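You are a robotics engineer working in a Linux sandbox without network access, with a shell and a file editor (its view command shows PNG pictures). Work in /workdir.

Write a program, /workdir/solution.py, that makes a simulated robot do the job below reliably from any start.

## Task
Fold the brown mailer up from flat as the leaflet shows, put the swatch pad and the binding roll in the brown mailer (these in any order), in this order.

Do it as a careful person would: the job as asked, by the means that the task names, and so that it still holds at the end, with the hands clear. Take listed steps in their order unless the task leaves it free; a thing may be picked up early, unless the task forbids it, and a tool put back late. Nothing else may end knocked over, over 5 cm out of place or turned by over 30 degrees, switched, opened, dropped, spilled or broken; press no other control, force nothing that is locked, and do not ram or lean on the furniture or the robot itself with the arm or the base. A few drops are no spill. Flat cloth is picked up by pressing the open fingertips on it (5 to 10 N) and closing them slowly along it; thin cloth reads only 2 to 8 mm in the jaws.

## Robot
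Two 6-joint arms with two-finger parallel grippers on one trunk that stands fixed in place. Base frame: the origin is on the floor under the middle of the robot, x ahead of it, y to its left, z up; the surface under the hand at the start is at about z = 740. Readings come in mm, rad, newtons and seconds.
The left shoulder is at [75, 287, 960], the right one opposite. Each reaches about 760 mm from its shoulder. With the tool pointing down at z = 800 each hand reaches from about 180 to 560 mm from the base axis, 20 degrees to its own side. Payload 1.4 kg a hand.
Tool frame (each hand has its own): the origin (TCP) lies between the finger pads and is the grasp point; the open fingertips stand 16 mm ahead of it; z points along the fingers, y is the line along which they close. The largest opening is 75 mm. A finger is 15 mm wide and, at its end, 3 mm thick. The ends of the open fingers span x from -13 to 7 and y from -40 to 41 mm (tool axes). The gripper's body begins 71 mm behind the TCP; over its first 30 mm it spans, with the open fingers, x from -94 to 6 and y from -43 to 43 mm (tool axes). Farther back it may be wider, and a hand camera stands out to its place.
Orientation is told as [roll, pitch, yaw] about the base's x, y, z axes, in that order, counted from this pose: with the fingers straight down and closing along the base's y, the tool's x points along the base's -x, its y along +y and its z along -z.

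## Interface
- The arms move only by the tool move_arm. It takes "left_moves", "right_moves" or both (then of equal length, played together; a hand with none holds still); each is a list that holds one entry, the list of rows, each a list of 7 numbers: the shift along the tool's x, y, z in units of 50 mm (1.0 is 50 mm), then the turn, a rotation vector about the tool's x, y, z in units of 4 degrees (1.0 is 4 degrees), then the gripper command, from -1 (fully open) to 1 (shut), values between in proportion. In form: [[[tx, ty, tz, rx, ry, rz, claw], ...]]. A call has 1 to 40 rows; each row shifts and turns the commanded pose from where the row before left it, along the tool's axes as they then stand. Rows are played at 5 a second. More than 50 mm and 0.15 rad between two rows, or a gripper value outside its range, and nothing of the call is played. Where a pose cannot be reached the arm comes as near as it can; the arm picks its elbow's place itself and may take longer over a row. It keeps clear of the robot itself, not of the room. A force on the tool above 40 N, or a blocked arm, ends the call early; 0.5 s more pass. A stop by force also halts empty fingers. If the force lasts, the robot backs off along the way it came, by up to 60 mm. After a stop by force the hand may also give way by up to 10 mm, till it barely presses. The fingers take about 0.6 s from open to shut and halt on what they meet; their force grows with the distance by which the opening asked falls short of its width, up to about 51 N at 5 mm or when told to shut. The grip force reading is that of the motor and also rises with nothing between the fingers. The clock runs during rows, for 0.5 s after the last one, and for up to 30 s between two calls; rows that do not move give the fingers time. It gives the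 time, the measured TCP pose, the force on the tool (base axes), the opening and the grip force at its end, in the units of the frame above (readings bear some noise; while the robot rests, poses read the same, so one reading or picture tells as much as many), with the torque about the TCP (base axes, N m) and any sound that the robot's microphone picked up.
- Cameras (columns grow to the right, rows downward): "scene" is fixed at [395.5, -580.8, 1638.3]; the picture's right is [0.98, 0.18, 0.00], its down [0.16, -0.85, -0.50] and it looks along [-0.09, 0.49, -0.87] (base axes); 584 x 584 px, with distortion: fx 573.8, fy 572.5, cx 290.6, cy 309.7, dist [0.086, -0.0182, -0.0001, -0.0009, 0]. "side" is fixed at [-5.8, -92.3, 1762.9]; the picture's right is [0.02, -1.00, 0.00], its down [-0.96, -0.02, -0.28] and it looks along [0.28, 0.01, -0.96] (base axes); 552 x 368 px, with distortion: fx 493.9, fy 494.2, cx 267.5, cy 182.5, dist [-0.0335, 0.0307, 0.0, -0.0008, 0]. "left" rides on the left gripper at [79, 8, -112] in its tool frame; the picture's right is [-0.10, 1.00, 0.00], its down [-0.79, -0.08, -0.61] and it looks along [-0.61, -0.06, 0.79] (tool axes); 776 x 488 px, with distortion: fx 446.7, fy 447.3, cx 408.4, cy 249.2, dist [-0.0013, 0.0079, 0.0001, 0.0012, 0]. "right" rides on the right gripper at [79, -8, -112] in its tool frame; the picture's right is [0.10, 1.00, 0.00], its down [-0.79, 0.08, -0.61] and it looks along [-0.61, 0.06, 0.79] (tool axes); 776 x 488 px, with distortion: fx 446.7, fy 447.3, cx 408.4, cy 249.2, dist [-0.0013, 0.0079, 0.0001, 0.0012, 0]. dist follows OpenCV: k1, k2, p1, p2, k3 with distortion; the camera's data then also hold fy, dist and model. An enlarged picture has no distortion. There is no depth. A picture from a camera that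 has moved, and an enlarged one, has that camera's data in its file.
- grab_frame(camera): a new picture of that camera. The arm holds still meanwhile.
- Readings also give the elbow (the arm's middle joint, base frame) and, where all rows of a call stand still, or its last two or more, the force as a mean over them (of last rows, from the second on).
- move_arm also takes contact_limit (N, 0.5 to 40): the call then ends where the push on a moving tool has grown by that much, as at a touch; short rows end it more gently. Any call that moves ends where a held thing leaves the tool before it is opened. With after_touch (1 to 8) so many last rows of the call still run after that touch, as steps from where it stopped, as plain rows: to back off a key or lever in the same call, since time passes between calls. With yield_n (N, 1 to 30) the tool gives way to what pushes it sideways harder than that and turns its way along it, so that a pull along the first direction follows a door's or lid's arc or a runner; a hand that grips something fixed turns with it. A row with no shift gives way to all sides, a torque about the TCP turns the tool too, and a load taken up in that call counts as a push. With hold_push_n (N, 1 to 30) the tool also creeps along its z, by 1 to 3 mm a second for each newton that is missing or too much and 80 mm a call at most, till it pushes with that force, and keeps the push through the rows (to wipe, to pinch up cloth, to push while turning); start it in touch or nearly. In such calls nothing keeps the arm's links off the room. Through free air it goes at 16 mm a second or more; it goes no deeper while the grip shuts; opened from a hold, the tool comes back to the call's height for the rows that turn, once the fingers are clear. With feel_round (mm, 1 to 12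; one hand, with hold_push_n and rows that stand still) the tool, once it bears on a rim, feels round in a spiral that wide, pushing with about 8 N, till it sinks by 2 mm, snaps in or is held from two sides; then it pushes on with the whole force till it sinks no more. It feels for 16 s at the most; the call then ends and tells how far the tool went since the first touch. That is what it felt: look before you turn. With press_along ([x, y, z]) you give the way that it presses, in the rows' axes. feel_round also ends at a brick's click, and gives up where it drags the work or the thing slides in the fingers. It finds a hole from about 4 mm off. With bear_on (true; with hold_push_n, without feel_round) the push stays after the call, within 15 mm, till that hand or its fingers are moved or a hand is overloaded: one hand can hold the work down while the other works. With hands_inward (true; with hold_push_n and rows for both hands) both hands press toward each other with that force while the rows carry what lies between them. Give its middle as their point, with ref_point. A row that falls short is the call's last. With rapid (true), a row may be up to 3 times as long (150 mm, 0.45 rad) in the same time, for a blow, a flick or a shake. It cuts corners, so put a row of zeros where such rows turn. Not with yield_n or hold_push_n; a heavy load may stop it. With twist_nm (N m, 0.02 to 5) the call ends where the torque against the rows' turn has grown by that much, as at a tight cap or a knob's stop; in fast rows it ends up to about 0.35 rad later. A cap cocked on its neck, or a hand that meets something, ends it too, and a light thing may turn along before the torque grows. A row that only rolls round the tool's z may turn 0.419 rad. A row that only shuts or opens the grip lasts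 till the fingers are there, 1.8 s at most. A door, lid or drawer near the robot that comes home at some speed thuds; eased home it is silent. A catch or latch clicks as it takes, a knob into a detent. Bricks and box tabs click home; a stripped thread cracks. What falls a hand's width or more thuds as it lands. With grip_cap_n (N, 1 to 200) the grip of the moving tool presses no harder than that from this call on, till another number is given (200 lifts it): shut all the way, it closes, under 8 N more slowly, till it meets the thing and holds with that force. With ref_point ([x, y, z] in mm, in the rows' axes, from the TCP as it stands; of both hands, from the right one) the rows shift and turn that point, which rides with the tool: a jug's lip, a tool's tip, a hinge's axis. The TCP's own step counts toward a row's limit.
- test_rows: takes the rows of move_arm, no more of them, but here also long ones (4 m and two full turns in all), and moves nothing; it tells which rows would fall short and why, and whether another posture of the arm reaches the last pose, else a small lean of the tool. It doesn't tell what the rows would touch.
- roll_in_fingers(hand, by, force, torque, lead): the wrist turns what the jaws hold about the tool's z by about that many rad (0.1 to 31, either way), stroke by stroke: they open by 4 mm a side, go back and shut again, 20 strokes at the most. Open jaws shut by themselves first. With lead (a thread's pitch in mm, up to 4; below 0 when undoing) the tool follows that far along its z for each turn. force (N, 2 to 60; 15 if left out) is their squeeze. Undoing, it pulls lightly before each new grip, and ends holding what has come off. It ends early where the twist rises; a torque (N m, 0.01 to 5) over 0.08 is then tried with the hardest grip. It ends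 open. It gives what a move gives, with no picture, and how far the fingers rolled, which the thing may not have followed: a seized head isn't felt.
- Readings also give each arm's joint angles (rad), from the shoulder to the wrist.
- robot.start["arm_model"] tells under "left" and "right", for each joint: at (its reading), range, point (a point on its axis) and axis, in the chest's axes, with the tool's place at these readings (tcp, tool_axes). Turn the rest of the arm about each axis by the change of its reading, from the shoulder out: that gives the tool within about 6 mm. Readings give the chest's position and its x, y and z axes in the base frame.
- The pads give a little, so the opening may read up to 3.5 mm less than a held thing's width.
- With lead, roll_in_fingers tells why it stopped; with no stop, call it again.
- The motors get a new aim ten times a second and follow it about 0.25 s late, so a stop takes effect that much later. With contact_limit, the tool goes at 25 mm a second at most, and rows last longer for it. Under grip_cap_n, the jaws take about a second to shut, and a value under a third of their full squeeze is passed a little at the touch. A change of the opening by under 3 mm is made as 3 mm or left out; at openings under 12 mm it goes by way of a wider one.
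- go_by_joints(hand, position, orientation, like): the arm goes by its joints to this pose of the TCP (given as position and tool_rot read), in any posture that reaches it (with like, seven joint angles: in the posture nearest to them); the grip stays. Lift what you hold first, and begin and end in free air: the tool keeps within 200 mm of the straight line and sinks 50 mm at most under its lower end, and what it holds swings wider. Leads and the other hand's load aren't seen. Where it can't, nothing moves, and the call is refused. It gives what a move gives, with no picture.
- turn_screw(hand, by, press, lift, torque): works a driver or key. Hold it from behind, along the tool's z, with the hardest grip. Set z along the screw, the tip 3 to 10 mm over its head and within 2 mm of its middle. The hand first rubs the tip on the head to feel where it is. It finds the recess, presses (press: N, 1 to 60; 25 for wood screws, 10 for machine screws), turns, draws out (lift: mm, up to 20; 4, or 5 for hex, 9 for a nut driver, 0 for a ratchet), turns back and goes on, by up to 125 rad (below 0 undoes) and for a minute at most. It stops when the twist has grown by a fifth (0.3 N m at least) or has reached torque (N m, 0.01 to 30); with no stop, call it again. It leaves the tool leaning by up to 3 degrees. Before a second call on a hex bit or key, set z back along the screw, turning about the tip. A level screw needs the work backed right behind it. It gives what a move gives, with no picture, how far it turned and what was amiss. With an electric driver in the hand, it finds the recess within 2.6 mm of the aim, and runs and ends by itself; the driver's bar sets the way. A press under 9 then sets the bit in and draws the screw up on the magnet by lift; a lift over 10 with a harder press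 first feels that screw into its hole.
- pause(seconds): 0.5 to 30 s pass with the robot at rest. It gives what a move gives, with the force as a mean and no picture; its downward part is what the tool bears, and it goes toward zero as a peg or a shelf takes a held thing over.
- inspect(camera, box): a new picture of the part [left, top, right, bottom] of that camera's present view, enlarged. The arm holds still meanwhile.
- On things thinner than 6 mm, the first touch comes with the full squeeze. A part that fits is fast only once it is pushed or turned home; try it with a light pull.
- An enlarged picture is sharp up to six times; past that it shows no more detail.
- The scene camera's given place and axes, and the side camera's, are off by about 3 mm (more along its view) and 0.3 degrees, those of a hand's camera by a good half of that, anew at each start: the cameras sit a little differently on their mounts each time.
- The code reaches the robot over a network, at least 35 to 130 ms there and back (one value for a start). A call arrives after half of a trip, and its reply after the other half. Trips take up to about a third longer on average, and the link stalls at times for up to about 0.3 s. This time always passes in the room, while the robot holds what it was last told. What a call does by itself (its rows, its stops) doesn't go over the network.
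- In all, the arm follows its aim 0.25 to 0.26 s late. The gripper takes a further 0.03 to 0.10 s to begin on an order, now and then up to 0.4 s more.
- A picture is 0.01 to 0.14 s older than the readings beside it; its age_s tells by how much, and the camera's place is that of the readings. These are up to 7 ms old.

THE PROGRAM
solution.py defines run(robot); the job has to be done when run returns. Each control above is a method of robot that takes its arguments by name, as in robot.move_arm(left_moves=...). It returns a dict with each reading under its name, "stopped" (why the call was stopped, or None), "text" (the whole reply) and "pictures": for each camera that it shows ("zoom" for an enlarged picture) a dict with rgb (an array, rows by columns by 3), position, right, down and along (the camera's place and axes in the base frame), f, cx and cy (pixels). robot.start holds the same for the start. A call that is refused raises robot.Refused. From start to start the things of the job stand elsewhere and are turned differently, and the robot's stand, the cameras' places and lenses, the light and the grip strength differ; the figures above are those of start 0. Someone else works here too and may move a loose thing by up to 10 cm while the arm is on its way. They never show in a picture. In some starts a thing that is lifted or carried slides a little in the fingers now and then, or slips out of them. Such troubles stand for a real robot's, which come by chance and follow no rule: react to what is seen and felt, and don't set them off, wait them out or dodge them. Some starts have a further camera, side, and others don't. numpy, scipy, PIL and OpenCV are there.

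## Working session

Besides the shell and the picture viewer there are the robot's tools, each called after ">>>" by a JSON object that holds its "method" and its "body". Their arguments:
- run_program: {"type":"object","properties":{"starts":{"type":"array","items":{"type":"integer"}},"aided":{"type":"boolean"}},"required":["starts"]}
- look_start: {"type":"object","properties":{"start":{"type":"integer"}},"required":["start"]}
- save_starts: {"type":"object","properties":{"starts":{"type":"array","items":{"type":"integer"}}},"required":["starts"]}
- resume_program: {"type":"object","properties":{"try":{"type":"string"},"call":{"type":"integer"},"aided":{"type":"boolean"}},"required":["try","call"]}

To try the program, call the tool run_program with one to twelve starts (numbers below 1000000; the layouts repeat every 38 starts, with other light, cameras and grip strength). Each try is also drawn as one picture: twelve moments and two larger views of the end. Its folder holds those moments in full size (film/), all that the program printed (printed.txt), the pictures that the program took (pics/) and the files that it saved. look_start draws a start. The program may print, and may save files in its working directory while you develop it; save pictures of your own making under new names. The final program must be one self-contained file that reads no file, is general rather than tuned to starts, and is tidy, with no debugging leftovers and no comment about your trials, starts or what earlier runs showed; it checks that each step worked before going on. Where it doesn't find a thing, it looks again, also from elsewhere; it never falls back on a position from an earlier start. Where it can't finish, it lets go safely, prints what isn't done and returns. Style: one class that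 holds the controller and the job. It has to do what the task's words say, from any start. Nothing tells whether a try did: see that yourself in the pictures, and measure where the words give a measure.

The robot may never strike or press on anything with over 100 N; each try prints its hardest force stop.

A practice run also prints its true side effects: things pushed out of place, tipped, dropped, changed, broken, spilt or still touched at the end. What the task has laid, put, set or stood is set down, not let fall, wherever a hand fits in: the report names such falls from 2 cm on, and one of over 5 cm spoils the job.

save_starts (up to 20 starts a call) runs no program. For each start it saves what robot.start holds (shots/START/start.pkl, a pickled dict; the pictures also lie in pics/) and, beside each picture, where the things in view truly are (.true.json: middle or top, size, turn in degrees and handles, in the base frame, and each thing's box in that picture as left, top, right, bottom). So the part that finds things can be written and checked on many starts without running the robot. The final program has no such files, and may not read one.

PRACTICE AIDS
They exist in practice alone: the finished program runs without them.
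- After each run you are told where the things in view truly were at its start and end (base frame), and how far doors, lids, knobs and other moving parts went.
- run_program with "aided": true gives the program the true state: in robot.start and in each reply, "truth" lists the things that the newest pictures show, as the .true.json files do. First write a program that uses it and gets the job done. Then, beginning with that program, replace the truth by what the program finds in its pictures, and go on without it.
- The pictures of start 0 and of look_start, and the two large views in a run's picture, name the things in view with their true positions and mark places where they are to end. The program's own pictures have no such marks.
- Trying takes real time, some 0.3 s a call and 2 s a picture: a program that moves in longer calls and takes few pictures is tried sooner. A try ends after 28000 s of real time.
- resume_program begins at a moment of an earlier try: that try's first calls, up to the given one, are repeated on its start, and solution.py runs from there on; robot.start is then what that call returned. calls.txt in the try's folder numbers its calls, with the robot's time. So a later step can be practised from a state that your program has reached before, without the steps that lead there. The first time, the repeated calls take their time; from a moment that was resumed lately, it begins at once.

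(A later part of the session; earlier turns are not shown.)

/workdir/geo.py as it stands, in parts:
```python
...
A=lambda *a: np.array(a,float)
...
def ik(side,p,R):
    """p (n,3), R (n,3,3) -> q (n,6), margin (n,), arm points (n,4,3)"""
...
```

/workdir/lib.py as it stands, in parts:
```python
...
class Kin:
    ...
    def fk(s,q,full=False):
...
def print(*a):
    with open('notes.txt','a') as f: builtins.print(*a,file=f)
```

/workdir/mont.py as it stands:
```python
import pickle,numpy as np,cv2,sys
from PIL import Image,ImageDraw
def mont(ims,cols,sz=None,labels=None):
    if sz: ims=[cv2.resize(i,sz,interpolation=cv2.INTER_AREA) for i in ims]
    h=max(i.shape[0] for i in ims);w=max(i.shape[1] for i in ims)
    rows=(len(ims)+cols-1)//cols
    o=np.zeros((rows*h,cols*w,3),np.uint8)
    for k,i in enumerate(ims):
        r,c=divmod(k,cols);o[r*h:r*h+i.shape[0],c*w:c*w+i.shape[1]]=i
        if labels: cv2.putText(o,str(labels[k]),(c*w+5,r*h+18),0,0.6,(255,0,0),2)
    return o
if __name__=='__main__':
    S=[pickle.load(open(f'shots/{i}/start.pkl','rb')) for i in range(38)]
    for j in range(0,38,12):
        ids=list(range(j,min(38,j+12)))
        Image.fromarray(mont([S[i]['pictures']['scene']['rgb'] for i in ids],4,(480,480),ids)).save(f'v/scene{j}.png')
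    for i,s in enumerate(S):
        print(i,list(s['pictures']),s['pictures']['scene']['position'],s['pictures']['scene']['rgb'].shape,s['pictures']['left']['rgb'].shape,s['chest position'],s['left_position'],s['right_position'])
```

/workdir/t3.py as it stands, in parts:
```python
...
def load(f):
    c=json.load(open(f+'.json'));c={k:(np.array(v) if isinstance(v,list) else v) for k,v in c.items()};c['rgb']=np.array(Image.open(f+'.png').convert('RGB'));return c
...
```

```bash
cd /workdir; cat t4.py t6.py; ls runs | tr '\n' ' '; python3 - <<'E'
import pickle,numpy as np
np.set_printoptions(precision=3,suppress=True,linewidth=200)
exec(open('lib.py').read().split('import builtins')[0])
import geo
for k in range(0,38,6):
    s=pickle.load(open(f'shots/{k}/start.pkl','rb'));o=[]
    for h,sd in(('left',1),('right',-1)):
        K=Kin(s['arm_model'][h]);q=A(.3,.8,1.5,.5,1.2,.7);p,R=K.fk(q);o+=[np.round(geo.ik(sd,p[None],R[None])[0][0],3).tolist()]
    print(k,s['chest position'],o)
print([k for k in s if k!='arm_model']);print(s['arm_model']['right']);print({k:v for k,v in s['pictures']['left'].items() if k!='rgb'})
E
```

```text
exec(open('lib.py').read());exec(open('vis.py').read())
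import builtins;print=builtins.print
from mont import *
import glob
def exact(L):
    T={}
    for x in L:
        T.update({t['name'][13:]:t for t in x['truth'] or [] if t['name'].startswith('brown')})
    ref={'':(0,0),'back wall':(92.9,0),'front wall':(-92.9,0),'lid':(184.3,0)}
    for s,k in (('left',1),('right',-1)):
        ref.update({s+' back ear':(91.8,128.4*k),s+' front ear':(-91.8,128.4*k),s+' inner wall':(0,196.4*k),s+' outer wall':(0,132.4*k),s+' wall top':(0,164.8*k),s+' lid wing':(186.1,113.4*k)})
    a=np.array([v for k,v in ref.items() if k in T]);b=np.array([T[k]['centre'][:2] for k in ref if k in T])
    a0,b0=a-a.mean(0),b-b.mean(0);y=np.degrees(np.arctan2((a0[:,0]*b0[:,1]-a0[:,1]*b0[:,0]).sum(),(a0*b0).sum()))
    M=Rz(y);return np.r_[b.mean(0)-M[:2,:2]@a.mean(0),740],M
if __name__=='__main__':
  out=[];ims=[]
  for d in sorted(glob.glob('runs/007_*')):
    L=pickle.load(open(d+'/log.pkl','rb'));o,M=exact(L);P,N,I=template();Pw=o+P@M.T;Nw=N@M.T
    for x in L:
        c=x['pic'];cc,e,n,ok,r,Hs=fit_cam(c,Pw,Nw)
        print(x['cam'],ok.sum(),np.round(np.median(np.abs(r)),2),cc['position']-c['position'],np.degrees(logR(camR(cc).T@camR(c))))
        im=c['rgb'].copy()
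        for u,k in zip(proj(cc,Pw),ok): cv2.circle(im,tuple(np.clip(u,-9999,9999).astype(int)),2,(0,255,0) if k else (255,0,0),-1)
        if x['cam'] in('left','right'):ims.append(im)
        out.append(dict(run=d,cam=x['cam'],c={k:v for k,v in c.items() if k!='rgb'},cc={k:v for k,v in cc.items() if k!='rgb'},e=e,n=n,ok=ok,r=r,H=Hs,last=x['last'],o=o,M=M,model=L[0]['model']))
  pickle.dump(out,open('fits.pkl','wb'))
  Image.fromarray(mont(ims[::3],5,(310,195))).save('v/a.png')
for f in ('lib','vis','cal'):exec(open(f+'.py').read())
import builtins;print=builtins.print
F=pickle.load(open('fits.pkl','rb'));P,N,I=template();CAL={};RES=[]
for run in sorted({f['run'] for f in F}):
  for h in ('left','right'):
    V=[f for f in F if f['run']==run and f['cam']==h and f['ok'].sum()>70];m=Model(V[0]['model'][h])
    Pw=V[0]['o']+P@V[0]['M'].T;Nw=N@V[0]['M'].T
    for f in V:
        f['pre']=m.prep(np.array(f['last'][h+'_joint angles'])[[0,1,3,4,5,6]]);p=np.array(f['last'][h+'_position']);R=rpy2R(f['last'][h+'_tool_rot'])
        f['pR']=p,R;f['tc']=R.T@(f['c']['position']-p);f['Rc']=camR(f['c'])@R
    def cam(f,x):
        p,R=m.true(f['pre'],*f['pR'],x);return setcam(f['c'],rv(x[12:15]/57.3)@f['Rc']@R.T,p+R@(f['tc']+x[15:18]))
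    def res(x): return np.concatenate([x/SIG*.3]+[((proj(cam(f,x),Pw[f['ok']])-f['e'][f['ok']])*f['n'][f['ok']]).sum(1)*.3 for f in V])
    s=least_squares(res,np.zeros(30),loss='soft_l1',x_scale=SIG,max_nfev=15);x=s.x
    print(run,h,np.median(np.abs(s.fun[30:]))/.3,'fk-read',np.abs([f['pre'][2]-f['pR'][0] for f in V]).max(0),np.array2string(x,precision=2,suppress_small=True,max_line_width=400,separator=',').replace(' ',''))
    d=CAL.setdefault(int(run.split('start')[1]),{'o':V[0]['o'].round(2).tolist(),'M':V[0]['M'].tolist(),'models':V[0]['model']});d[h]=x.round(3).tolist()
    for f in V:
        cc=f['cc'];ok=f['ok'];r=((f['e']-proj(cc,Pw))*f['n']).sum(1);k=((proj(cc,Pw+Nw)-proj(cc,Pw))*f['n']).sum(1)
        RES+=[(i,a/b) for i,a,b in zip(I[ok],r[ok],k[ok]) if b>0.8]
RES=np.array(RES);H=half_outline()
for i in np.unique(RES[:,0]).astype(int): v=RES[RES[:,0]==i,1];print(H[i],H[i+1],len(v),round(np.median(v),2),end=' | ')
open('caldata.py','w').write('CAL='+repr(CAL)+'\n')
003_start10 004_start6 005_start6 006_start6 007_start30 007_start6 008_start30 009_start30 010_start30 011_start30 012_start30 013_start30 014_start30 015_start30 016_start30 017_start30 018_start30 019_start30 020_start30 021_start30 022_start30 023_start30 024_start30 025_start30 026_start30 027_start30 028_start30 029_start30 030_start30 031_start30 032_start30 033_start30 034_start30 035_start30 036_start30 037_start30 038_start30 039_start30 040_start30 041_start30 042_start30 043_start30 044_start30 045_start30 046_start30 047_start30 048_start30 049_start30 050_start30 051_start30 052_start30 053_start30 054_start30 055_start30 056_start30 057_start30 058_start30 0 [-0.1, 0.0, 960.1] [[0.3, 0.799, 1.501, 0.499, 1.2, 0.7], [-0.3, 0.799, 1.502, 0.499, 1.941, -0.7]]
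6 [0.2, 0.1, 960.0] [[0.3, 0.799, 1.502, 0.499, 1.2, 0.7], [-0.3, 0.799, 1.502, 0.499, 1.941, -0.7]]
12 [-0.2, 0.1, 960.1] [[0.3, 0.799, 1.502, 0.499, 1.2, 0.7], [-0.3, 0.799, 1.502, 0.499, 1.941, -0.7]]
18 [-0.1, -0.3, 959.9] [[0.3, 0.799, 1.501, 0.499, 1.2, 0.7], [-0.3, 0.799, 1.502, 0.499, 1.942, -0.7]]
24 [0.1, 0.1, 960.0] [[0.3, 0.799, 1.502, 0.499, 1.2, 0.7], [-0.3, 0.799, 1.502, 0.499, 1.942, -0.7]]
30 [-0.1, -0.2, 960.1] [[0.3, 0.799, 1.502, 0.499, 1.2, 0.7], [-0.3, 0.8, 1.501, 0.499, 1.941, -0.7]]
36 [-0.0, 0.1, 959.9] [[0.3, 0.799, 1.502, 0.499, 1.2, 0.7], [-0.3, 0.799, 1.502, 0.499, 1.942, -0.7]]
['stopped', 'text', 'clock', 'left_position', 'left_tool_rot', 'left_wrist_force', 'left_moment', 'left_grip_width', 'left_finger_force', 'left_joint angles', 'left_elbow', 'right_position', 'right_tool_rot', 'right_wrist_force', 'right_moment', 'right_grip_width', 'right_finger_force', 'right_joint angles', 'right_elbow', 'chest position', 'chest axes', 'pictures']
{'at': [-0.44, 0.08604, 0.0, 1.68128, 1.36904, 1.57865, -0.43703], 'range': [[-2.58309, 3.01942], [-1.53589, 2.05949], [0.0, 0.0], [0.03491, 3.05433], [-1.53589, 1.53589], [0.03491, 3.10669], [-2.05949, 2.05949]], 'point': [[60.0, -300.0, -40.9], [78.1, -308.5, 0.0], [78.1, -308.5, 0.0], [98.6, -318.2, 263.0], [326.6, -425.5, 274.0], [362.7, -442.5, 200.2], [327.0, -426.0, 164.7]], 'axis': [[0.0, 0.0, 1.0], [0.426, 0.9047, 0.0], [0.0, 0.0, 0.0], [0.426, 0.9047, 0.0], [0.426, 0.9047, 0.0], [-0.9047, 0.426, -0.0051], [0.0013, -0.0093, -1.0]], 'slides': [False, False, False, False, False, False, False], 'tcp': [283.2, -427.1, 33.6], 'tool_axes': [[-1.0, 0.003, -0.0013], [0.0031, 1.0, -0.0093], [0.0013, -0.0093, -1.0]]}
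{'position': array([ 237. ,  247.4, 1107.1]), 'right': array([ 0.1,  1. , -0. ]), 'down': array([ 0.8, -0.1,  0.6]), 'along': array([ 0.6, -0.1, -0.8]), 'f': 446.7, 'cx': 408.4, 'cy': 249.2, 'fy': 447.3, 'dist': array([-0.,  0.,  0.,  0.,  0.]), 'model': 'radial', 'age_s': 0.121}
```

```bash
cd /workdir; grep -l "F=1[56][0-9]" runs/*/notes.txt; ls runs/051_start30; for r in 049 050 051; do echo == $r; cut -c1-170 runs/${r}_*/notes.txt | head -42; done
```

```text
runs/051_start30/notes.txt
calls.txt
film
film.png
log.pkl
notes.txt
pics
printed.txt
solution.py
state.pkl
== 049
resumed /workdir/runs/047_start30/state.pkl 41.1
[42] arc0: l[  0.3 222.4   0.8] F[-1.9  8.2  0.3] g75 f0 | M[375, 54, 741] y-74 F=24
[43] arc10: l[  0.2 222.3   9.5] F[-0.3  5.3 -0.8] g75 f0 | M[375, 54, 741] y-74 LI=1.7 LT=2 LO=2.6 F=24
[44] arc20: l[  0.3 221.1  18.6] F[ 0.4  5.8 -1.6] g75 f0 | M[375, 54, 741] y-74 LI=4.7 LT=5 LO=4 F=24
[46] arc30: l[  0.1 218.   28.1] F[1.  6.5 0. ] g75 f0 | M[375, 54, 741] y-74 LI=8.4 LT=8.9 LO=5 F=24
[52] held: l[  0.1 218.   28.2] F[-0.3  6.2 -0.5] g75 f1 | M[375, 54, 741] y-74 LI=8.5 LT=9 LO=5 F=24
[55] back: l[ -0.2 235.6   4.6] F[0.5 0.3 1.6] g75 f0 | M[375, 54, 741] y-74 F=24
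[57] under: l[ -0.4 223.7  -0.1] F[2.3 6.7 7.3] g75 f0 | M[375, 54, 741] y-74 F=24
[58] (208, 14): l[ -0.4 222.5   8.2] F[ 0.8  5.3 -1.9] g75 f0 | M[375, 54, 741] y-74 LI=1.5 LT=1.7 LO=2.2 F=24
[60] (182, 45): l[ -1.4 208.6  37.4] F[ 0.8 11.1  4.9] g75 f0 | M[375, 54, 741] y-74 LI=24.6 LT=14.7 F=24
[62] (160, 58): l[ -1.8 163.8  57.6] F[-0.   1.7  2.2] g75 f0 | M[375, 54, 741] y-74 LI=85.7 LT=8.7 F=24
== 050
resumed /workdir/runs/049_start30/state.pkl 60.2
[63] back: l[ -0.5 236.7   3.9] F[-2.1  0.5  0.5] g75 f0 | M[375, 54, 741] y-74 LI=8 F=24
[65] under: l[ -1.  219.9   0.1] F[-0.5  3.4  3.5] g75 f0 | M[375, 54, 741] y-74 LI=8 F=24
[66] (208, 14): l[ -0.8 213.9  11.9] F[ 0.8  2.1 -0.6] g75 f0 | M[375, 54, 741] y-74 LI=12.3 LT=4.1 LO=4.4 F=24
[68] (182, 45): l[ -2.1 191.6  40.3] F[0.7 4.1 1.1] g75 f0 | M[375, 54, 741] y-74 LI=36.4 LT=15.1 LO=4.9 F=24
[70] (160, 58): l[ -2.4 168.3  53.9] F[0.4 3.4 1.3] g75 f0 | M[375, 54, 741] y-74 LI=35.7 LT=12 LO=26.1 F=24
[72] (125, 80): l[ -1.7 128.8  77.3] F[-1.5  1.8 -0.4] g72 f1 | M[375, 54, 741] y-74 LI=23 LT=6.5 LO=64.7 F=24
[73] (100, 97): l[ -0.3 101.3  94.8] F[ 0.2  1.1 -0.6] g60 f0 | M[375, 54, 741] y-74 LI=22.3 LT=5.8 LO=82.3 F=24
[75] (80, 92): l[-0.6 80.8 91.5] F[0.6 1.5 2.3] g54 f0 | M[375, 54, 741] y-74 LI=23 LT=6 LO=94.8 F=24
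[76] (68, 80): l[-0.3 66.9 80.3] F[-1.4  1.4  0.9] g51 f0 | M[375, 54, 741] y-74 LI=23.1 LT=6 LO=106.5 F=24
[77] (62, 68): l[-0.1 60.  70. ] F[-0.8  0.9  2.1] g51 f0 | M[375, 54, 741] y-74 LI=22.7 LT=5.7 LO=115.9 F=24
[80] (62, 68): l[ 1.  42.7 82.2] F[-1.2 -2.7  8.2] g28 f9 | M[375, 54, 741] y-74 LI=13.1 LT=1.6 LO=120.9 F=24
[81] (62, 68): l[-0.2 46.3 73. ] F[ 1.1 -4.4  8.8] g19 f13 | M[375, 54, 741] y-74 LI=47.6 LT=16 LO=102.5 F=24
[84] (62, 68): l[-1.4 63.1 67.6] F[ 1.1 -0.5  1.4] g66 f1 | M[375, 54, 741] y-74 LI=81.6 LT=9.8 LO=44.6 F=24
[85] (60, 54): l[-2.8 64.5 54.3] F[0.1 0.9 3.2] g60 f0 | M[375, 54, 741] y-74 LI=105.2 LO=40.5 LT=11.8 F=24
[86] (62, 42): l[-2.6 66.1 43.3] F[1.2 0.8 5. ] g54 f1 | M[375, 54, 741] y-74 LI=129.7 LO=42.5 LT=12.3 F=24
[87] (68, 32): l[-2.2 70.8 32. ] F[ 1.4 -0.2  2.1] g46 f0 | M[375, 54, 741] y-74 LI=149.4 LO=39.7 LT=10.6 F=24
[88] (78, 24): l[-1.9 78.5 25.3] F[-1.7  1.6  3.5] g34 f0 | M[375, 54, 741] y-74 LI=154.6 LO=38.3 LT=11.2 F=24
[89] (89, 24): l[-1.3 87.3 24.4] F[ 2.9 -1.7  0.5] g22 f0 | M[375, 54, 741] y-74 LI=154.5 LO=36 LT=10.4 F=24
[90] cap: l[-0.6 97.7 30.4] F[ 2.5 -2.8  0.3] g1 f0 | M[375, 54, 741] y-74 LI=146.9 LO=46.8 LT=8.8 F=24
[92] push24: l[  0.9 100.7  19.8] F[-2.5  1.2  1.6] g0 f41 | M[375, 54, 741] y-74 LI=154.6 LO=49.8 LT=12.4 F=24
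[93] push16: l[ 3.  99.3  9.7] F[ 0.4 -0.7  1.7] g0 f42 | M[375, 54, 741] y-74 LO=47.4 LI=154.5 LT=15.8 F=24
[96] up: l[ -1.   99.8 108.6] F[ 1.   0.5 -2.1] g40 f0 | M[375, 54, 741] y-74 LI=90.2 F=24 LT=4.5 LO=23.7
== 051
resumed /workdir/runs/025_start30/state.pkl 62.7
[82] held: l[-27.   66.9  15. ] F[-1.9  2.8 18.3] g75 f0 | M[376, 55, 741] y-75 F=160.3 Lfe=-76.5 Rfe=-76.5
[84] back: l[-74.2  69.5  38.3] F[ 0.5 -1.3 -0.5] g75 f0 | M[376, 55, 741] y-75 Lfe=-43.7 F=96 Rfe=-43.7
[98] ear150: l[-43.4  65.6  35.2] F[0.6 0.3 0.1] g0 f31 | M[376, 55, 741] y-75 Lfe=154.8 F=87.7 Rfe=-43.6
[114] held: l[-43.8  65.8  35.2] F[ 0.7 -0.5  0. ] g0 f30 | M[376, 55, 741] y-75 Lfe=154.9 F=87.4 Rfe=-43.6
[118] rest: l[-18.8 134.6  88.3] F[-1.8  1.4 -0.2] g0 f30 | M[376, 55, 741] y-75 Lfe=92.8 F=87.1 Rfe=-43.6
[123] down r-1: l[  0. 155.  -1.] F[ 0.8  1.2 26. ] g75 f0 | M[376, 55, 741] y-75 F=87.1 Lfe=92.8 Rfe=-43.6
[124] shut r-1: l[ -0.1 154.8  -1.2] F[-0.2  1.9 25.9] g71 f15 | M[376, 56, 741] y-75 LT=1.1 F=87.1 Lfe=92.8 Rfe=-43.5
[126] 5/6 g72 r5: l[ -0.2 153.8  -0.4] F[ 1.2  3.  23.3] g71 f13 | M[376, 56, 741] y-75 LI=4.6 LT=4.6 F=87.1 Lfe=92.8 Rfe=-43.5
[127] 15/18 g72 r15: l[  0.3 152.4  -0.1] F[ 0.   3.5 22.3] g69 f11 | M[376, 56, 741] y-75 LI=11.3 LT=10.3 F=87.1 Lfe=92.8 Rfe=-43.5
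[129] 25/30 g71 r26: l[  0.1 158.8   0.5] F[ 1.4  3.3 18.6] g61 f7 | M[376, 56, 741] y-75 LI=19.9 LT=12.4 F=87.1 Lfe=92.8 Rfe=-43.5
[131] back: l[  0.1 159.5  59.4] F[ 1.  -0.7 -1.9] g75 f0 | M[376, 56, 741] y-75 LI=3.6 F=87.1 Lfe=92.8 Rfe=-43.5
[135] under: l[ -0.9 222.7  -0.1] F[-1.1  4.1  2.3] g75 f1 | M[376, 56, 741] y-75 LI=4 F=87.1 Lfe=92.8 Rfe=-43.5
[136] (208, 14): l[ -0.8 220.9   8.8] F[ 0.3  5.7 -0.4] g75 f2 | M[376, 56, 741] y-75 LI=8.9 LT=3.6 F=87.1 Lfe=92.8 Rfe=-43.5
[138] (182, 45): l[ -2.1 197.   39.3] F[-0.5  2.9  1.8] g75 f2 | M[376, 56, 741] y-75 LI=29.3 LT=13.2 LO=7.7 F=87.1 Lfe=92.8 Rfe=-43.5
[140] (160, 58): l[ -2.1 169.2  52.8] F[-0.3  3.3 -0.6] g75 f1 | M[376, 56, 741] y-75 LI=38.1 LT=11.6 LO=24.7 Lfe=92.8 F=87.1 Rfe=-43.5
[142] (125, 80): l[ -1.6 130.6  77.1] F[-1.1  1.1 -1.4] g72 f1 | M[376, 56, 741] y-75 LI=24.2 LT=5.5 LO=64 F=87.1 Lfe=92.8 Rfe=-43.5
[143] (100, 97): l[ -0.8 102.4  96. ] F[-1.6  1.4  0.1] g60 f0 | M[376, 56, 741] y-75 LI=23.6 LT=4.8 F=87.1 LO=81.6 Lfe=92.8 Rfe=-43.5
[145] (80, 92): l[-1.1 82.9 91.3] F[-0.5  2.   0.7] g54 f1 | M[376, 56, 741] y-75 LI=29.5 LT=8.2 F=87.1 LO=90.5 Lfe=92.7 Rfe=-43.5
[146] (68, 80): l[-0.8 69.9 79.7] F[-2.   2.3  3.5] g51 f0 | M[376, 56, 741] y-75 LI=43 LT=22.1 F=87.1 LO=90.5 Lfe=92.8 Rfe=-43.5
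[147] (62, 68): l[-0.9 63.4 68.9] F[-0.2  2.3  1.9] g51 f0 | M[376, 56, 741] y-75 LI=43.5 LT=41.2 LO=90.5 F=87.1 Lfe=92.8 Rfe=-43.5
[149] (62, 68): l[ 1.2 56.3 71.5] F[-0.8 -0.8  2.6] g23 f0 | M[376, 56, 741] y-75 LI=44 LT=50.1 LO=85.5 Lfe=92.8 F=87.1 Rfe=-43.5
[151] (62, 68): l[ 0.  59.7 68.7] F[-0.4 -0.2  1.1] g0 f17 | M[376, 56, 741] y-75 LI=39.2 LT=45.5 LO=89.5 Lfe=92.8 F=87.1 Rfe=-43.5
[153] (62, 68): l[ 0.7 59.1 68.8] F[ 3.  -1.6  0.7] g66 f0 | M[376, 56, 741] y-75 LI=42.8 LT=49 LO=83.4 Lfe=92.8 F=87.1 Rfe=-43.5
[155] (60, 54): l[-0.3 57.4 56. ] F[ 0.  -0.3  3. ] g60 f0 | M[376, 56, 741] y-75 LI=44.8 LT=59.7 LO=83.6 Lfe=92.8 F=87.1 Rfe=-43.5
[156] (62, 42): l[-0.1 59.1 44.2] F[-0.5 -0.7  2.4] g54 f0 | M[376, 56, 741] y-75 LI=45.3 LT=71.8 LO=84.1 Lfe=92.8 F=87.1 Rfe=-43.5
[158] (68, 32): l[ 0.2 64.3 33.7] F[-1.7  0.5  2. ] g46 f0 | M[376, 56, 741] y-75 LI=45.3 LT=84 LO=86.7 Lfe=91.6 F=87.2 Rfe=-43.5
[159] (78, 24): l[ 0.5 73.5 24.6] F[ 2.4 -2.  -0.2] g34 f0 | M[376, 56, 741] y-75 LI=46.3 LO=88.6 LT=98.1 Lfe=89.4 F=87.2 Rfe=-43.5
[160] (89, 24): l[ 0.1 85.5 24. ] F[-0.3 -0.7 -1.8] g22 f3 | M[376, 56, 741] y-75 LI=61.5 LO=89 LT=98.5 Lfe=89.5 F=87.2 Rfe=-43.5
[161] cap: l[ 0.1 96.8 24. ] F[ 0.   0.  -0.8] g21 f12 | M[376, 56, 741] y-75 LI=64 LO=89 LT=96.7 Lfe=89.5 F=87.2 Rfe=-43.5
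[162] cap: l[ 0.1 96.9 24. ] F[-0.4 -0.6  0.4] g21 f12 | M[376, 56, 741] y-75 LI=64.2 LO=89 LT=96.6 Lfe=89.5 F=87.2 Rfe=-43.5
```

```bash
cd /workdir; for r in 052 053 054 055; do echo == $r; sed -n '/^def run/,$p' runs/${r}_*/solution.py | cut -c1-330; cut -c1-150 runs/${r}_*/notes.txt | sed 's/ M\[376, 56, 741\] y-75//; s/Rfe=-43.5//' | head -22; done
```

```text
== 052
def run(robot):
    b=Dev(robot,30,'051');h='left';n=(0,1,0);y=n;O=lambda x,l=0:ori(n,x,n,l);V=70
    try:
        R=O(0)
        for g,c in ((6,18),(0,26),(5,35),(0,50)):
            r=b.mv({h:((0,100,24),R,g),'n':2},grip_cap_n=c);b.rp(f'cap{c}',[h]);snd(r)
            if b.w(h)<12: break
        b.shot(h)
        r=b.mv({h:((0,100,24),R,13),'n':2});b.rp(f'g13',[h]);snd(r)
        r=b.mv({h:((0,100,24),R,18),'n':2});b.rp(f'g18',[h]);snd(r)
        r=b.mv({h:((0,100,24),R,40),'n':2});b.rp(f'g40',[h]);snd(r)
    except SystemExit: pass
    b.save()
resumed /workdir/runs/051_start30/state.pkl 161.9
[164] cap18: l[-0.4 96.9 23.9] F[-3.2  1.8  0.4] g20 f16 | LI=68.6 LO=89 LT=93.4 Lfe=89.5 F=87.2 
[165] cap26: l[-0.6 96.  24.4] F[ 1.3 -0.2  0.3] g19 f26 | LI=75.6 LO=89.3 LT=88.1 Lfe=89.5 F=87.2 
[166] cap35: l[-0.7 98.1 25.7] F[1.3 0.8 2.7] g12 f26 | LI=104 LO=90.4 LT=69.8 Lfe=90.3 F=87.2 
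[167] cap50: l[-1.1 99.7 25.5] F[ 3.3 -1.8  4.3] g8 f54 | LI=110.1 LO=90 LT=70 Lfe=89.6 F=87.2 
[169] g13: l[-1.2 99.8 25.8] F[0.8 0.7 0.7] g13 f0 | LI=109.1 LO=89.8 LT=69.5 Lfe=89.6 F=87.2 
[170] g18: l[-1.1 99.8 25.8] F[ 0.1 -0.5  0.4] g19 f0 | LI=109.1 LO=89.8 LT=69.5 Lfe=89.6 F=87.2 
[172] g40: l[-1.1 99.8 25.8] F[ 0.  -0.2 -0.4] g40 f0 | LI=109 LO=89.8 LT=69.5 Lfe=89.6 F=87.2 
== 053
def run(robot):
    b=Dev(robot,30,'052');h='left';n=(0,1,0);y=n;O=lambda x,l=0:ori(n,x,n,l);V=70
    try:
        R=O(0)
        b.mv([{h:((0,100,80),R,40)},{h:((0,100,80),Rz(-90)@R,0)}]);R=Rz(-90)@R
        b.mv({h:((0,99,64),R,0),'v':4});b.rp('above',[h])
        for f in (5,10,15,20,25,30):
            r=b.mv({h:((0,99,62),R,0,(0,0,16),(0,0,-f)),'n':2});b.rp(f'f{f}',[h]);snd(r)
        r=b.mv({h:((0,99,90),R,0)});b.rp(f'up',[h]);snd(r);b.shot(h);b.shot('scene',(0,100,30),250)
    except SystemExit: pass
    b.save()
resumed /workdir/runs/052_start30/state.pkl 171.8
[178] above: l[-0.8 99.  65.5] F[0.5 0.2 1.3] g0 f38 | LT=69.5 LI=108.9 LO=89.8 Lfe=89.6 F=87.2 
[179] f5: l[-0.7 98.5 61.6] F[ 1.2 -0.7  4.5] g0 f37 | LT=69.5 LI=108.9 LO=89.8 Lfe=89.6 F=87.2 
[180] f10: l[-1.2 98.3 61.2] F[-0.8  1.3  8.6] g0 f37 | LT=69.6 LI=108.8 LO=89.8 Lfe=89.6 F=87.2 
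[181] f15: l[-1.6 98.4 60.7] F[ 0.6 -1.2 16.2] g0 f37 | LT=69.7 LI=108.7 LO=89.7 Lfe=89.6 F=87.2 
[182] f20: l[-1.3 99.1 60. ] F[ 0.1  0.1 20.7] g0 f37 | LT=69.7 LI=108.6 LO=89.7 Lfe=89.6 F=87.2 
[183] f25: l[ -1.7 100.4  58.7] F[-0.3 -0.6 25.9] g0 f37 | LT=69.8 LI=108.6 LO=89.7 Lfe=89.6 F=87.2 
[184] f30: l[ -2.9 101.4  57.3] F[-1.  -0.6 29.4] g0 f38 | LT=69.8 LI=108.5 LO=89.7 Lfe=89.6 F=87.2 
[185] up: l[ -1.8 100.2  88.6] F[-0.2  0.6 -1.9] g0 f37 | LT=69.6 LI=108.7 LO=89.8 Lfe=89.6 F=87.2 
== 054
def run(robot):
    b=Dev(robot,30,'052');h='left';n=(0,1,0);y=n;O=lambda x,l=0:ori(n,x,n,l);V=70
    try:
        R=O(0)
        b.mv({h:((0,100,10),R,22),'v':5});b.rp('low',[h])
        for g,c in ((4,4),(0,6),(4,9),(0,13)):
            r=b.mv({h:((0,100,10),R,g),'n':3},grip_cap_n=c);b.rp(f'cap{c}',[h]);snd(r)
            if b.ang('left wall top')>80: break
        print(r['text'])
        if b.ang('left wall top')<80:
            r=b.mv({h:((0,100,4),R,0,(0,0,16),(0,0,-8)),'n':4});b.rp('slide',[h]);snd(r)
        r=b.mv({h:((0,100,10),R,40),'n':2});b.rp(f'g40',[h]);snd(r)
    except SystemExit: pass
    b.save()
resumed /workdir/runs/052_start30/state.pkl 171.8
[173] low: l[ 0.2 99.4  9.6] F[-0.   0.7  1.7] g22 f0 | LO=89.8 LI=109 LT=69.5 Lfe=89.6 F=87.2 
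[175] cap4: l[-0.2 99.8  9.3] F[-0.1 -0.5  0.1] g9 f20 | LO=90 LI=110.5 LT=69.6 Lfe=89.6 F=87.2 
[176] cap6: l[-0.2 99.8  9.3] F[ 0.   0.  -0.4] g9 f20 | LO=90 LI=110.5 LT=69.6 Lfe=89.6 F=87.2 
[177] cap9: l[-0.2 99.8  9.3] F[1.3 0.1 0.4] g9 f20 | LO=90 LI=110.5 LT=69.6 Lfe=89.6 F=87.2 
[178] cap13: l[-0.2 99.8  9.3] F[ 0.1  0.5 -0.8] g9 f20 | LO=90 LI=110.5 LT=69.6 Lfe=89.6 F=87.2 
clock: 178.5
left_position: [348.5, 150.4, 766.7]
left_tool_rot: [-0.033, 0.026, 0.274]
left_wrist_force: [0.0, 0.5, -0.8]
left_mean force: [0.04, 0.32, -0.2]
left_moment: [0.01, 0.02, 0.0]
left_grip_width: 8.8
left_finger_force: 19.7
left_joint angles: [0.375, 0.614, 0.0, 1.936, 0.592, 1.529, 0.649]
left_elbow: [219.9, 237.0, 1176.1]
right_position: [390.9, 42.8, 752.0]
right_tool_rot: [0.543, -0.152, 0.182]
right_wrist_force: [0.5, -3.1, 28.7]
right_mean force: [0.98, -3.38, 27.57]
right_moment: [0.1, 0.19, 0.0]
right_grip_width: 0.0
== 055
def run(robot):
    b=Dev(robot,30,'054');h='left';n=(0,1,0);y=n;O=lambda x,l=0:ori(n,x,n,l);V=70
    try:
        R=O(0)
        b.mv([{h:((0,100,80),R,40)},{h:((0,100,80),Rz(-90)@R,0)}]);R=Rz(-90)@R
        b.mv({h:((0,99,64),R,0),'v':4});b.rp('above',[h])
        for f in (5,10,15,20,25,30):
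            r=b.mv({h:((0,99,61),R,0,(0,0,16),(0,0,-f)),'n':2});b.rp(f'f{f}',[h]);snd(r)
        r=b.mv({h:((0,99,90),R,0)});b.rp(f'up',[h]);snd(r);b.shot(h);b.shot('scene',(0,100,30),250)
    except SystemExit: pass
    b.save()
resumed /workdir/runs/054_start30/state.pkl 180.9
[187] above: l[ -0.2 100.1  64.3] F[-0.5 -0.5  1.3] g0 f40 | LT=74.9 LI=104.1 LO=89.7 Lfe=89.6 F=87.2 
[188] f5: l[ 0.2 99.  60.4] F[ 2.2 -1.9  6.4] g0 f40 | LT=81.3 LI=97.9 LO=89.6 Lfe=89.5 F=87.2 
    ['heard: click, click']
[189] f10: l[-0.1 98.8 59.9] F[ 1.2 -1.7 11.9] g0 f39 | LT=81.3 LI=97.9 LO=89.6 Lfe=89.6 F=88.1 
[190] f15: l[-0.2 98.9 58.2] F[-0.8  0.3 16.4] g0 f40 | LT=88.6 LI=91.8 LO=89.6 Lfe=89.6 F=88.1 
[191] f20: l[-0.4 98.9 57.8] F[-1.2 -0.2 22.4] g0 f40 | LT=90 LI=90.5 LO=89.5 Lfe=89.5 F=88.2 
[192] f25: l[-0.3 99.3 57.5] F[-0.9  0.  25.3] g0 f40 | LT=90.1 LI=90.4 LO=89.5 Lfe=89.5 F=88.2 
[193] f30: l[ -1.9 101.   55.6] F[-0.8 -1.3 29.2] g0 f39 | LT=90.1 LI=90.4 LO=89.5 Lfe=89.5 F=88.2 
[194] up: l[-1.2 99.6 87.9] F[ 1.8 -2.  -1. ] g0 f39 | LT=88.9 LI=90.4 LO=89.5 Lfe=89.5 F=88.2 
```

```bash
cd /workdir; for r in 051 057; do echo == $r; sed -n '/^def run/,$p' runs/${r}_*/solution.py | cut -c1-400; done; cut -c1-170 runs/057_*/notes.txt; grep -l "cap=14\|,14,26" runs/*/solution.py
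```

```text
== 051
def run(robot):
    b=Dev(robot,30,'025');h='left';n=(0,1,0);y=n;O=lambda x,l=0:ori(n,x,n,l);V=70
    try:
        ref=(0,-37.5,16)
        def W(a,F=4):
            t=np.radians(a);e=A(-np.cos(t),0,np.sin(t));nn=A(np.sin(t),0,np.cos(t));H=A(-64,V,1.4)
            p=H+58*e-1.4*nn-19*A(-.3,0,.95) if a<72 else H+39*e-1.4*nn
            return {h:(p,None,75,ref,F*nn)}
        b.upd(robot.pause(seconds=18));b.rp('held',[h],ref)
        b.mv([W(a,0) for a in np.arange(157,70,-10)],v=12);b.rp('back',[h],ref)
        b.mv([{h:((-85,70,90),None,75,ref)}])
        R=lambda a:Rz(np.clip(90-a,-50,60))@R0
        b.mv([{h:((-85,145,100),R(0),0)}]+ear(b,h,-1,1,86,[-40],R,hg=33)+ear(b,h,-1,1,86,range(-30,151,10),R,hg=33),v=15);b.rp('ear150',[h])
        b.upd(robot.pause(seconds=15));b.rp('held',[h])
        b.mv(ear(b,h,-1,1,86,range(135,59,-15),R,F=0,hg=33)+[{h:((-20,135,90),None,0)}],v=15);b.rp('rest',[h])
        b.mv([{h:((0,190,90),None,75)},{h:((0,190,90),ori(y),75)}])
        P,rf,O_=lever(b,h,(0,165),n,1,12,60,[(x,None) for x in(5,15,25)],cap=15,N=24,lat=4,bite=18)
        g=b.w(h)
        b.mv([{h:(P,None,g+8,rf(g+8),-6*Z),'n':2},{h:(P+25*Z,None,75,rf(75))},{h:(A(0,160,60),O(0),75,rf(75))}]);b.rp('back',[h],rf(75))
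        ref=(0,37.5,16)
        b.mv([{h:((0,240,60),O(-30),75,ref)},{h:((0,236,8),None,75,ref)},{h:((0,232,1),O(-30),75,ref),'v':4},{h:((0,216,1.5),O(-30),75,ref),'v':4}]);b.rp('under',[h],ref)
        for p in [(208,14),(182,45),(160,58)]:
            b.mv({h:((0,*p),O(-30),75,ref),'v':6});b.rp(f'{p}',[h],ref)
        if b.ang('left outer wall')<20: raise SystemExit
        rollchain(b,h,1,O);R=O(0)
        for g in (14,10):
            r=b.mv({h:((0,100,24),R,g),'n':2},grip_cap_n=10);b.rp('cap',[h]);snd(r)
        b.shot(h)
    except SystemExit: pass
    b.save()
== 057
def run(robot):
    b=Dev(robot,30);n=(0,1,0)
    try:
        def P(yaw,t,s): return Rz(yaw)@A(0,s*150,2.8)+A(*t,0)
        def T(yaw,N,z=0,t=(0,0),prev=None):
            o={}
            for k,s in(('left',1),('right',-1)):
                p=P(yaw,t,s);f=A(0,0,-N)
                if prev: d=p-P(*prev,s);f=f+.5*N*d/np.linalg.norm(d)
                o[k]=(p+z*Z,Rz(yaw)@ori(n,-10*s,n,10),0,(0,0,16),f)
            return o
        b.mv([T(0,0,60),T(0,0,8),dict(T(0,0),v=4),T(0,7)],v=30);b.rp('two');pv=(0,(0,0))
        for yaw,t in [(-10,(0,0)),(-20,(0,0)),(-20,(-25,0)),(-20,(-50,0)),(-20,(-50,25)),(-20,(-50,50)),(-20,(-20,50)),(-20,(10,50)),(-10,(10,50)),(0,(10,50))]:
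            b.mv([dict(T(pv[0],7,0,pv[1],(2*pv[0]-yaw,2*A(*pv[1])-t)),n=2),T(yaw,7,0,t,pv)],v=5);pv=(yaw,t)
            o,M=b.frame();b.rp(f'{yaw} {t} -> {np.degrees(logR(b.Mf.T@M))[2]:.0f} {(b.Mf.T@(o-b.o))[:2]}')
        b.mv([T(yaw,3,0,t),T(yaw,0,60,t=t)]);b.rp('up')
    except SystemExit: pass
    b.save()
[3] two: l[  0.2 151.    1.9] F[0.1 0.4 7.4] g0 f42 | r[  -0.6 -151.3    2.4] F[ 2.1 -0.6 11.8] g0 f42 | M[376, 54, 741] y-74
[6] -10 (0, 0) -> -4 [1.2 0.7]: l[ 15.1 151.9   1.9] F[-5.8  2.8  8.3] g0 f42 | r[ -14.  -149.5    2.6] F[ 5.1 -2.8 13.3] g0 f42 | M[377, 55, 741] y-78
[8] -20 (0, 0) -> -13 [0.6 1.9]: l[ 40.5 147.9   1.9] F[-6.6  2.3  9. ] g0 f42 | r[ -39.3 -144.3    3.1] F[ 3.9 -3.2 13.2] g0 f42 | M[376, 56, 741] y-87
[10] -20 (-25, 0) -> -16 [-13.    1.7]: l[ 29.2 145.    1.7] F[ 5.3  2.9 11.8] g0 f42 | r[ -60.8 -142.6    3.4] F[ 5.5 -2.9 11.8] g0 f41 | M[363, 52, 741] y-90
[12] -20 (-50, 0) -> -17 [-37.8   2.5]: l[  5.6 144.    2. ] F[5.9 1.6 7.5] g0 f41 | r[ -88.8 -141.9    3.9] F[ 4.7 -1.8 11.3] g0 f42 | M[339, 46, 741] y-91
[14] -20 (-50, 25) -> -17 [-41.1  20.1]: l[  5.5 165.1   2. ] F[ 2.1 -3.5  5.9] g0 f41 | r[ -91.1 -121.5    3.7] F[ 0.7 -6.9 17.4] g0 f41 | M[331, 62, 741] y-91
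[16] -20 (-50, 50) -> -17 [-43.6  43.7]: l[  3.8 189.8   1.9] F[ 0.4 -3.9  6.4] g0 f41 | r[-93.6 -97.9   3.5] F[ 0.  -6.  16.3] g0 f42 | M[322, 84, 741] y-91
[18] -20 (-20, 50) -> -20 [-32.6  45.8]: l[ 28.9 190.2   2.4] F[-4.4 -1.1  6. ] g0 f42 | r[-84.8 -97.5   2.6] F[-6.3 -3.3 16.2] g0 f42 | M[332, 89, 741] y-94
[21] -20 (10, 50) -> -21 [-6.8 48.8]: l[ 60.1 192.1   2.1] F[-4.6  1.3  6.3] g0 f42 | r[-61.5 -94.1   2.1] F[-7.4 -2.1 13.7] g0 f42 | M[356, 99, 742] y-95
[23] -10 (10, 50) -> -14 [-0.8 48.1]: l[ 44.  197.7   1.8] F[2.6 0.6 9.7] g0 f42 | r[ -37.1 -100.1    1.8] F[-7.4 -0.5 12.2] g0 f42 | M[362, 100, 742] y-88
[25] 0 (10, 50) -> -4 [ 1.4 48.5]: l[ 14.8 203.    2. ] F[3.8 0.6 6.1] g0 f41 | r[  -8.2 -104.2    1.4] F[-6.3 -0.7 13. ] g0 f42 | M[364, 101, 741] y-78
[27] up: l[  9.4 200.1  62.8] F[ 0.5 -0.4 -0.4] g0 f42 | r[   9.2 -100.1   60.7] F[ 3.6  1.8 -0.5] g0 f42 | M[364, 101, 742] y-78
runs/033_start30/solution.py
```

```bash
cd /workdir; for r in 032 033; do echo == $r; sed -n '/^def run/,$p' runs/${r}_*/solution.py | cut -c1-400; cut -c1-150 runs/${r}_*/notes.txt | sed 's/ M\[376, 56, 741\] y-75//' | head -32; done; sed -n '/^def run/,$p' runs/047_*/solution.py | cut -c1-400;  cut -c1-150 runs/047_*/notes.txt | head -20
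```

```text
== 032
def run(robot):
    import time
    b=Dev(robot,30,'025');h='left';n=(-1,0,0);y=(1,0,0);ref=(0,-37.5,16);V=70
    try:
        def W(a,F=4):
            t=np.radians(a);e=A(-np.cos(t),0,np.sin(t));nn=A(np.sin(t),0,np.cos(t));H=A(-64,V,1.4)
            p=H+58*e-1.4*nn-19*A(-.3,0,.95) if a<72 else H+39*e-1.4*nn
            return {h:(p,None,75,ref,F*nn)}
        for T in ([5],[15],[30],[30]*3,[30]*6):
            t0=time.time()
            for t in T: b.upd(robot.pause(seconds=t))
            b.mv(W(110));b.rp(f'held{sum(T)} real{time.time()-t0:.0f}',[h],ref)
            b.mv([W(a,0) for a in np.arange(102,40,-10)],v=12);b.rp(f'back',[h],ref)
            b.mv([W(a) for a in np.arange(50,111,10)],v=12);b.rp(f'again',[h],ref)
    except SystemExit: pass
    b.save()
resumed /workdir/runs/025_start30/state.pkl 46.4
[53] held5 real3: l[-60.3  69.4  37.2] F[-5.  -1.   0.6] g75 f0 | M[376, 55, 741] y-75 F=93.9
[55] back: l[-101.1   69.7   22.5] F[-0.3 -0.6  0.6] g75 f0 | M[376, 55, 741] y-75 F=51.5
[57] again: l[-54.1  69.5  37.8] F[-6.3  2.   2.7] g75 f0 | M[376, 55, 741] y-75 F=103.7
[74] held15 real7: l[-53.6  69.6  37.9] F[-4.1 -0.1  2.7] g75 f0 | F=104
[76] back: l[-101.9   70.4   21.6] F[0.2 0.3 2.6] g75 f0 | F=60.8
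[78] again: l[-49.6  68.4  38.8] F[-4.6  0.8  1.5] g75 f0 | F=110.3
[109] held30 real13: l[-49.1  68.8  38.7] F[-3.7  1.   3.7] g75 f0 | M[377, 56, 741] y-75 F=110.5
[111] back: l[-101.    70.5   20.8] F[ 0.1 -0.   0.7] g75 f0 | M[377, 56, 741] y-75 F=64.9
[113] again: l[-49.5  68.7  39.3] F[-4.6  1.4  3.6] g75 f0 | M[377, 56, 741] y-75 F=109.4
[206] held90 real41: l[-48.4  69.4  39.1] F[-2.5  0.8  1.7] g75 f0 | M[377, 57, 741] y-75 F=109.5
[208] back: l[-100.9   70.3   21.6] F[0.6 0.2 1.8] g75 f0 | M[377, 57, 741] y-75 F=64.9
[210] again: l[-50.4  68.5  39.5] F[-4.1 -0.2  1.5] g75 f0 | M[377, 57, 741] y-75 F=106.2
[394] held180 real81: l[-49.3  70.   39. ] F[-3.1  0.4  1.4] g75 f0 | M[378, 59, 741] y-76 F=105.7
[396] back: l[-101.1   69.1   21.7] F[0.7 0.3 1.1] g75 f0 | M[378, 59, 741] y-76 F=64.9
[398] again: l[-47.9  67.6  39.1] F[-4.   1.9  2.7] g75 f0 | M[378, 59, 741] y-76 F=107.3
== 033
def run(robot):
    b=Dev(robot,30,'027');h='right';n=(1,0,0);sg=1;H=(64,-112);r=55.7
    try:
        P,ref,O=lever(b,h,H,n,sg,15,r,[(x,None) for x in(10,20)],cap=14,N=26,lat=4,bite=18,th0=3.6,land=2)
        for i in range(2): b.upd(robot.pause(seconds=7));b.rp('held',[h])
        g=b.w(h)
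        b.mv([{h:(P,None,g+8,ref(g+8),-6*Z),'n':2},{h:(P,O(0),75,ref(75),-3*Z)},{h:(P+70*Z,O(0),75,ref(75))}]);b.rp('back',[h],ref(75));b.fr()
        RH=ori((0,1,0),30,(0,1,0),10)
        b.mv([{h:((-10,-15,80),RH,0)},{h:((-10,-15,20),None,0)},{h:((-10,-15,2.8),None,0),'v':5},{h:((-10,-15,2.8),None,0,(0,0,16),(0,0,-26))}],v=30);b.rp('hold',[h])
        h='left';th=b.ang('back wall');R=ori(n,38,n)
        transit(b,h,(325,15),R,0,up=130)
        ze=235*np.sin(rad(th))
        b.mv([{h:((325,15,ze+5),R,0)},{h:((308,15,4),R,0)},{h:((304,15,2),R,0)}],v=8);b.rp('claw',[h])
        for u in (296,288,275,255,230,205,185):
            b.mv({h:((u,15,2),R,0,(0,0,16),(-6,0,0))},v=4);b.rp(f'u{u}',[h])
        b.shot('scene',(100,0,30),450)
    except SystemExit: pass
    b.save()
resumed /workdir/runs/027_start30/state.pkl 20.5
[22] down r-2: r[  47.9 -114.    -3.7] F[ 1.3  0.2 24.6] g73 f0 | M[376, 55, 742] y-74 B=3.6 lid=-1
[24] shut r-2: r[  48.3 -113.1   -3.1] F[ 0.7  0.6 25.3] g70 f15 | M[377, 55, 742] y-74 B=3.6 lid=-1
[25] 10/16 g70 r9: r[  41.5 -112.8   -3.7] F[ 4.4  0.1 26.6] g69 f10 | M[376, 55, 742] y-74 B=18.8 lid=-1
[27] 20/29 g69 r18: r[  39.  -112.8   -4.9] F[ 2.9 -0.2 25.3] g68 f11 | M[376, 55, 742] y-74 Rbe=3.2 B=31.5 lid=-1
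[34] held: r[  71.  -112.3    5.1] F[ 2.4 -1.1 24.1] g68 f10 | M[376, 55, 742] y-74 Rbe=3.6 B=31.4 lid=-1
[42] held: r[  71.  -112.3    5.1] F[ 1.2 -1.3 24.5] g67 f9 | M[376, 54, 742] y-74 Rbe=3.9 B=31.3 lid=-1
[44] back: r[  48.5 -111.6   71.7] F[ 5.4  2.  -0.2] g75 f0 | M[376, 54, 742] y-74 B=9.4 lid=-1.8
[50] hold: r[-16.9 -22.9  -6.3] F[-0.5 -5.9 28.7] g0 f6 | M[376, 58, 741] y-74 B=10.1 lid=-1.6
TRANSIT off (array([ 0.4,  1.5,  0. ,  1.1,  2. , -1. ]), np.float64(9.746168272537645))
SHORT left  row 7 (row 7: the arm would meet the other arm; short by 12.0 mm and 0.035 rad)
def run(robot):
    b=Dev(robot,30,'025');h='left';n=(0,1,0);O=lambda x,l=0:ori(n,x,n,l)
    try:
        ref=(0,37.5,16)
        b.mv([{h:((-84,70,90),None,75)},{h:((-20,160,100),O(0),75)},{h:((0,228,90),O(-20),75,ref)},{h:((0,228,8),None,75,ref)},{h:((0,228,1),None,75,ref,(0,0,-3)),'v':3}],v=25);b.rp('down',[h],ref)
        b.mv({h:((0,224,1.5),None,75,ref,(0,-2,-1)),'v':2});b.rp('wedge',[h],ref)
        for p in [(220,7),(212,16),(198,30),(182,45),(160,58)]:
            b.mv({h:((0,*p),O(-30),75,ref,(0,-2,1)),'v':6});b.rp(f'{p}',[h],ref)
        if b.ang('left outer wall')<20: raise SystemExit
        rollchain(b,h,1,O);R=O(0)
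        r=b.mv({h:((0,100,30),R,0),'n':2},grip_cap_n=10);b.rp('cap',[h]);snd(r)
        for z,f in ((24,10),(16,12)):
            r=b.mv({h:((0,100,z),R,0,(0,0,16),(0,0,-f)),'n':3});b.rp(f'push{z}',[h]);snd(r)
        b.shot(h)
        r=b.mv([{h:(None,None,0),'n':2},{h:(None,None,40),'n':2},{h:((0,100,110),None,None)}]);b.rp('up',[h]);snd(r);b.shot('scene',(-20,100,40),260);b.shot(h)
    except SystemExit: pass
    b.save()
resumed /workdir/runs/025_start30/state.pkl 35.0
[41] down: l[  1.1 228.8  -0.3] F[-1.2  1.   2.1] g75 f0 | M[375, 54, 741] y-74 F=24
[42] wedge: l[  0.2 223.6   0.2] F[ 0.7  2.4 -0.3] g75 f0 | M[375, 54, 741] y-74 F=24
[43] (220, 7): l[  0.5 223.6   5.7] F[ 0.5  2.8 -1. ] g75 f0 | M[375, 54, 741] y-74 LO=2.2 F=24
[45] (212, 16): l[  0.  221.9  12.1] F[-0.   6.9  0. ] g75 f0 | M[375, 54, 741] y-74 LI=3.2 LT=3.5 LO=2.5 F=24
[46] (198, 30): l[ -0.5 217.   24.2] F[ 3.2 10.   1.5] g75 f0 | M[375, 54, 741] y-74 LI=12.1 LT=11.9 F=24
[47] (182, 45): l[ -1.4 207.   38.6] F[ 2.9 13.3  8.7] g75 f0 | M[375, 54, 741] y-74 LI=29.2 LT=12.9 F=24
[49] (160, 58): l[ -1.3 159.1  57.9] F[-1.5  1.5  1.3] g75 f0 | M[375, 54, 741] y-74 LI=87.8 LT=10.8 F=24
```

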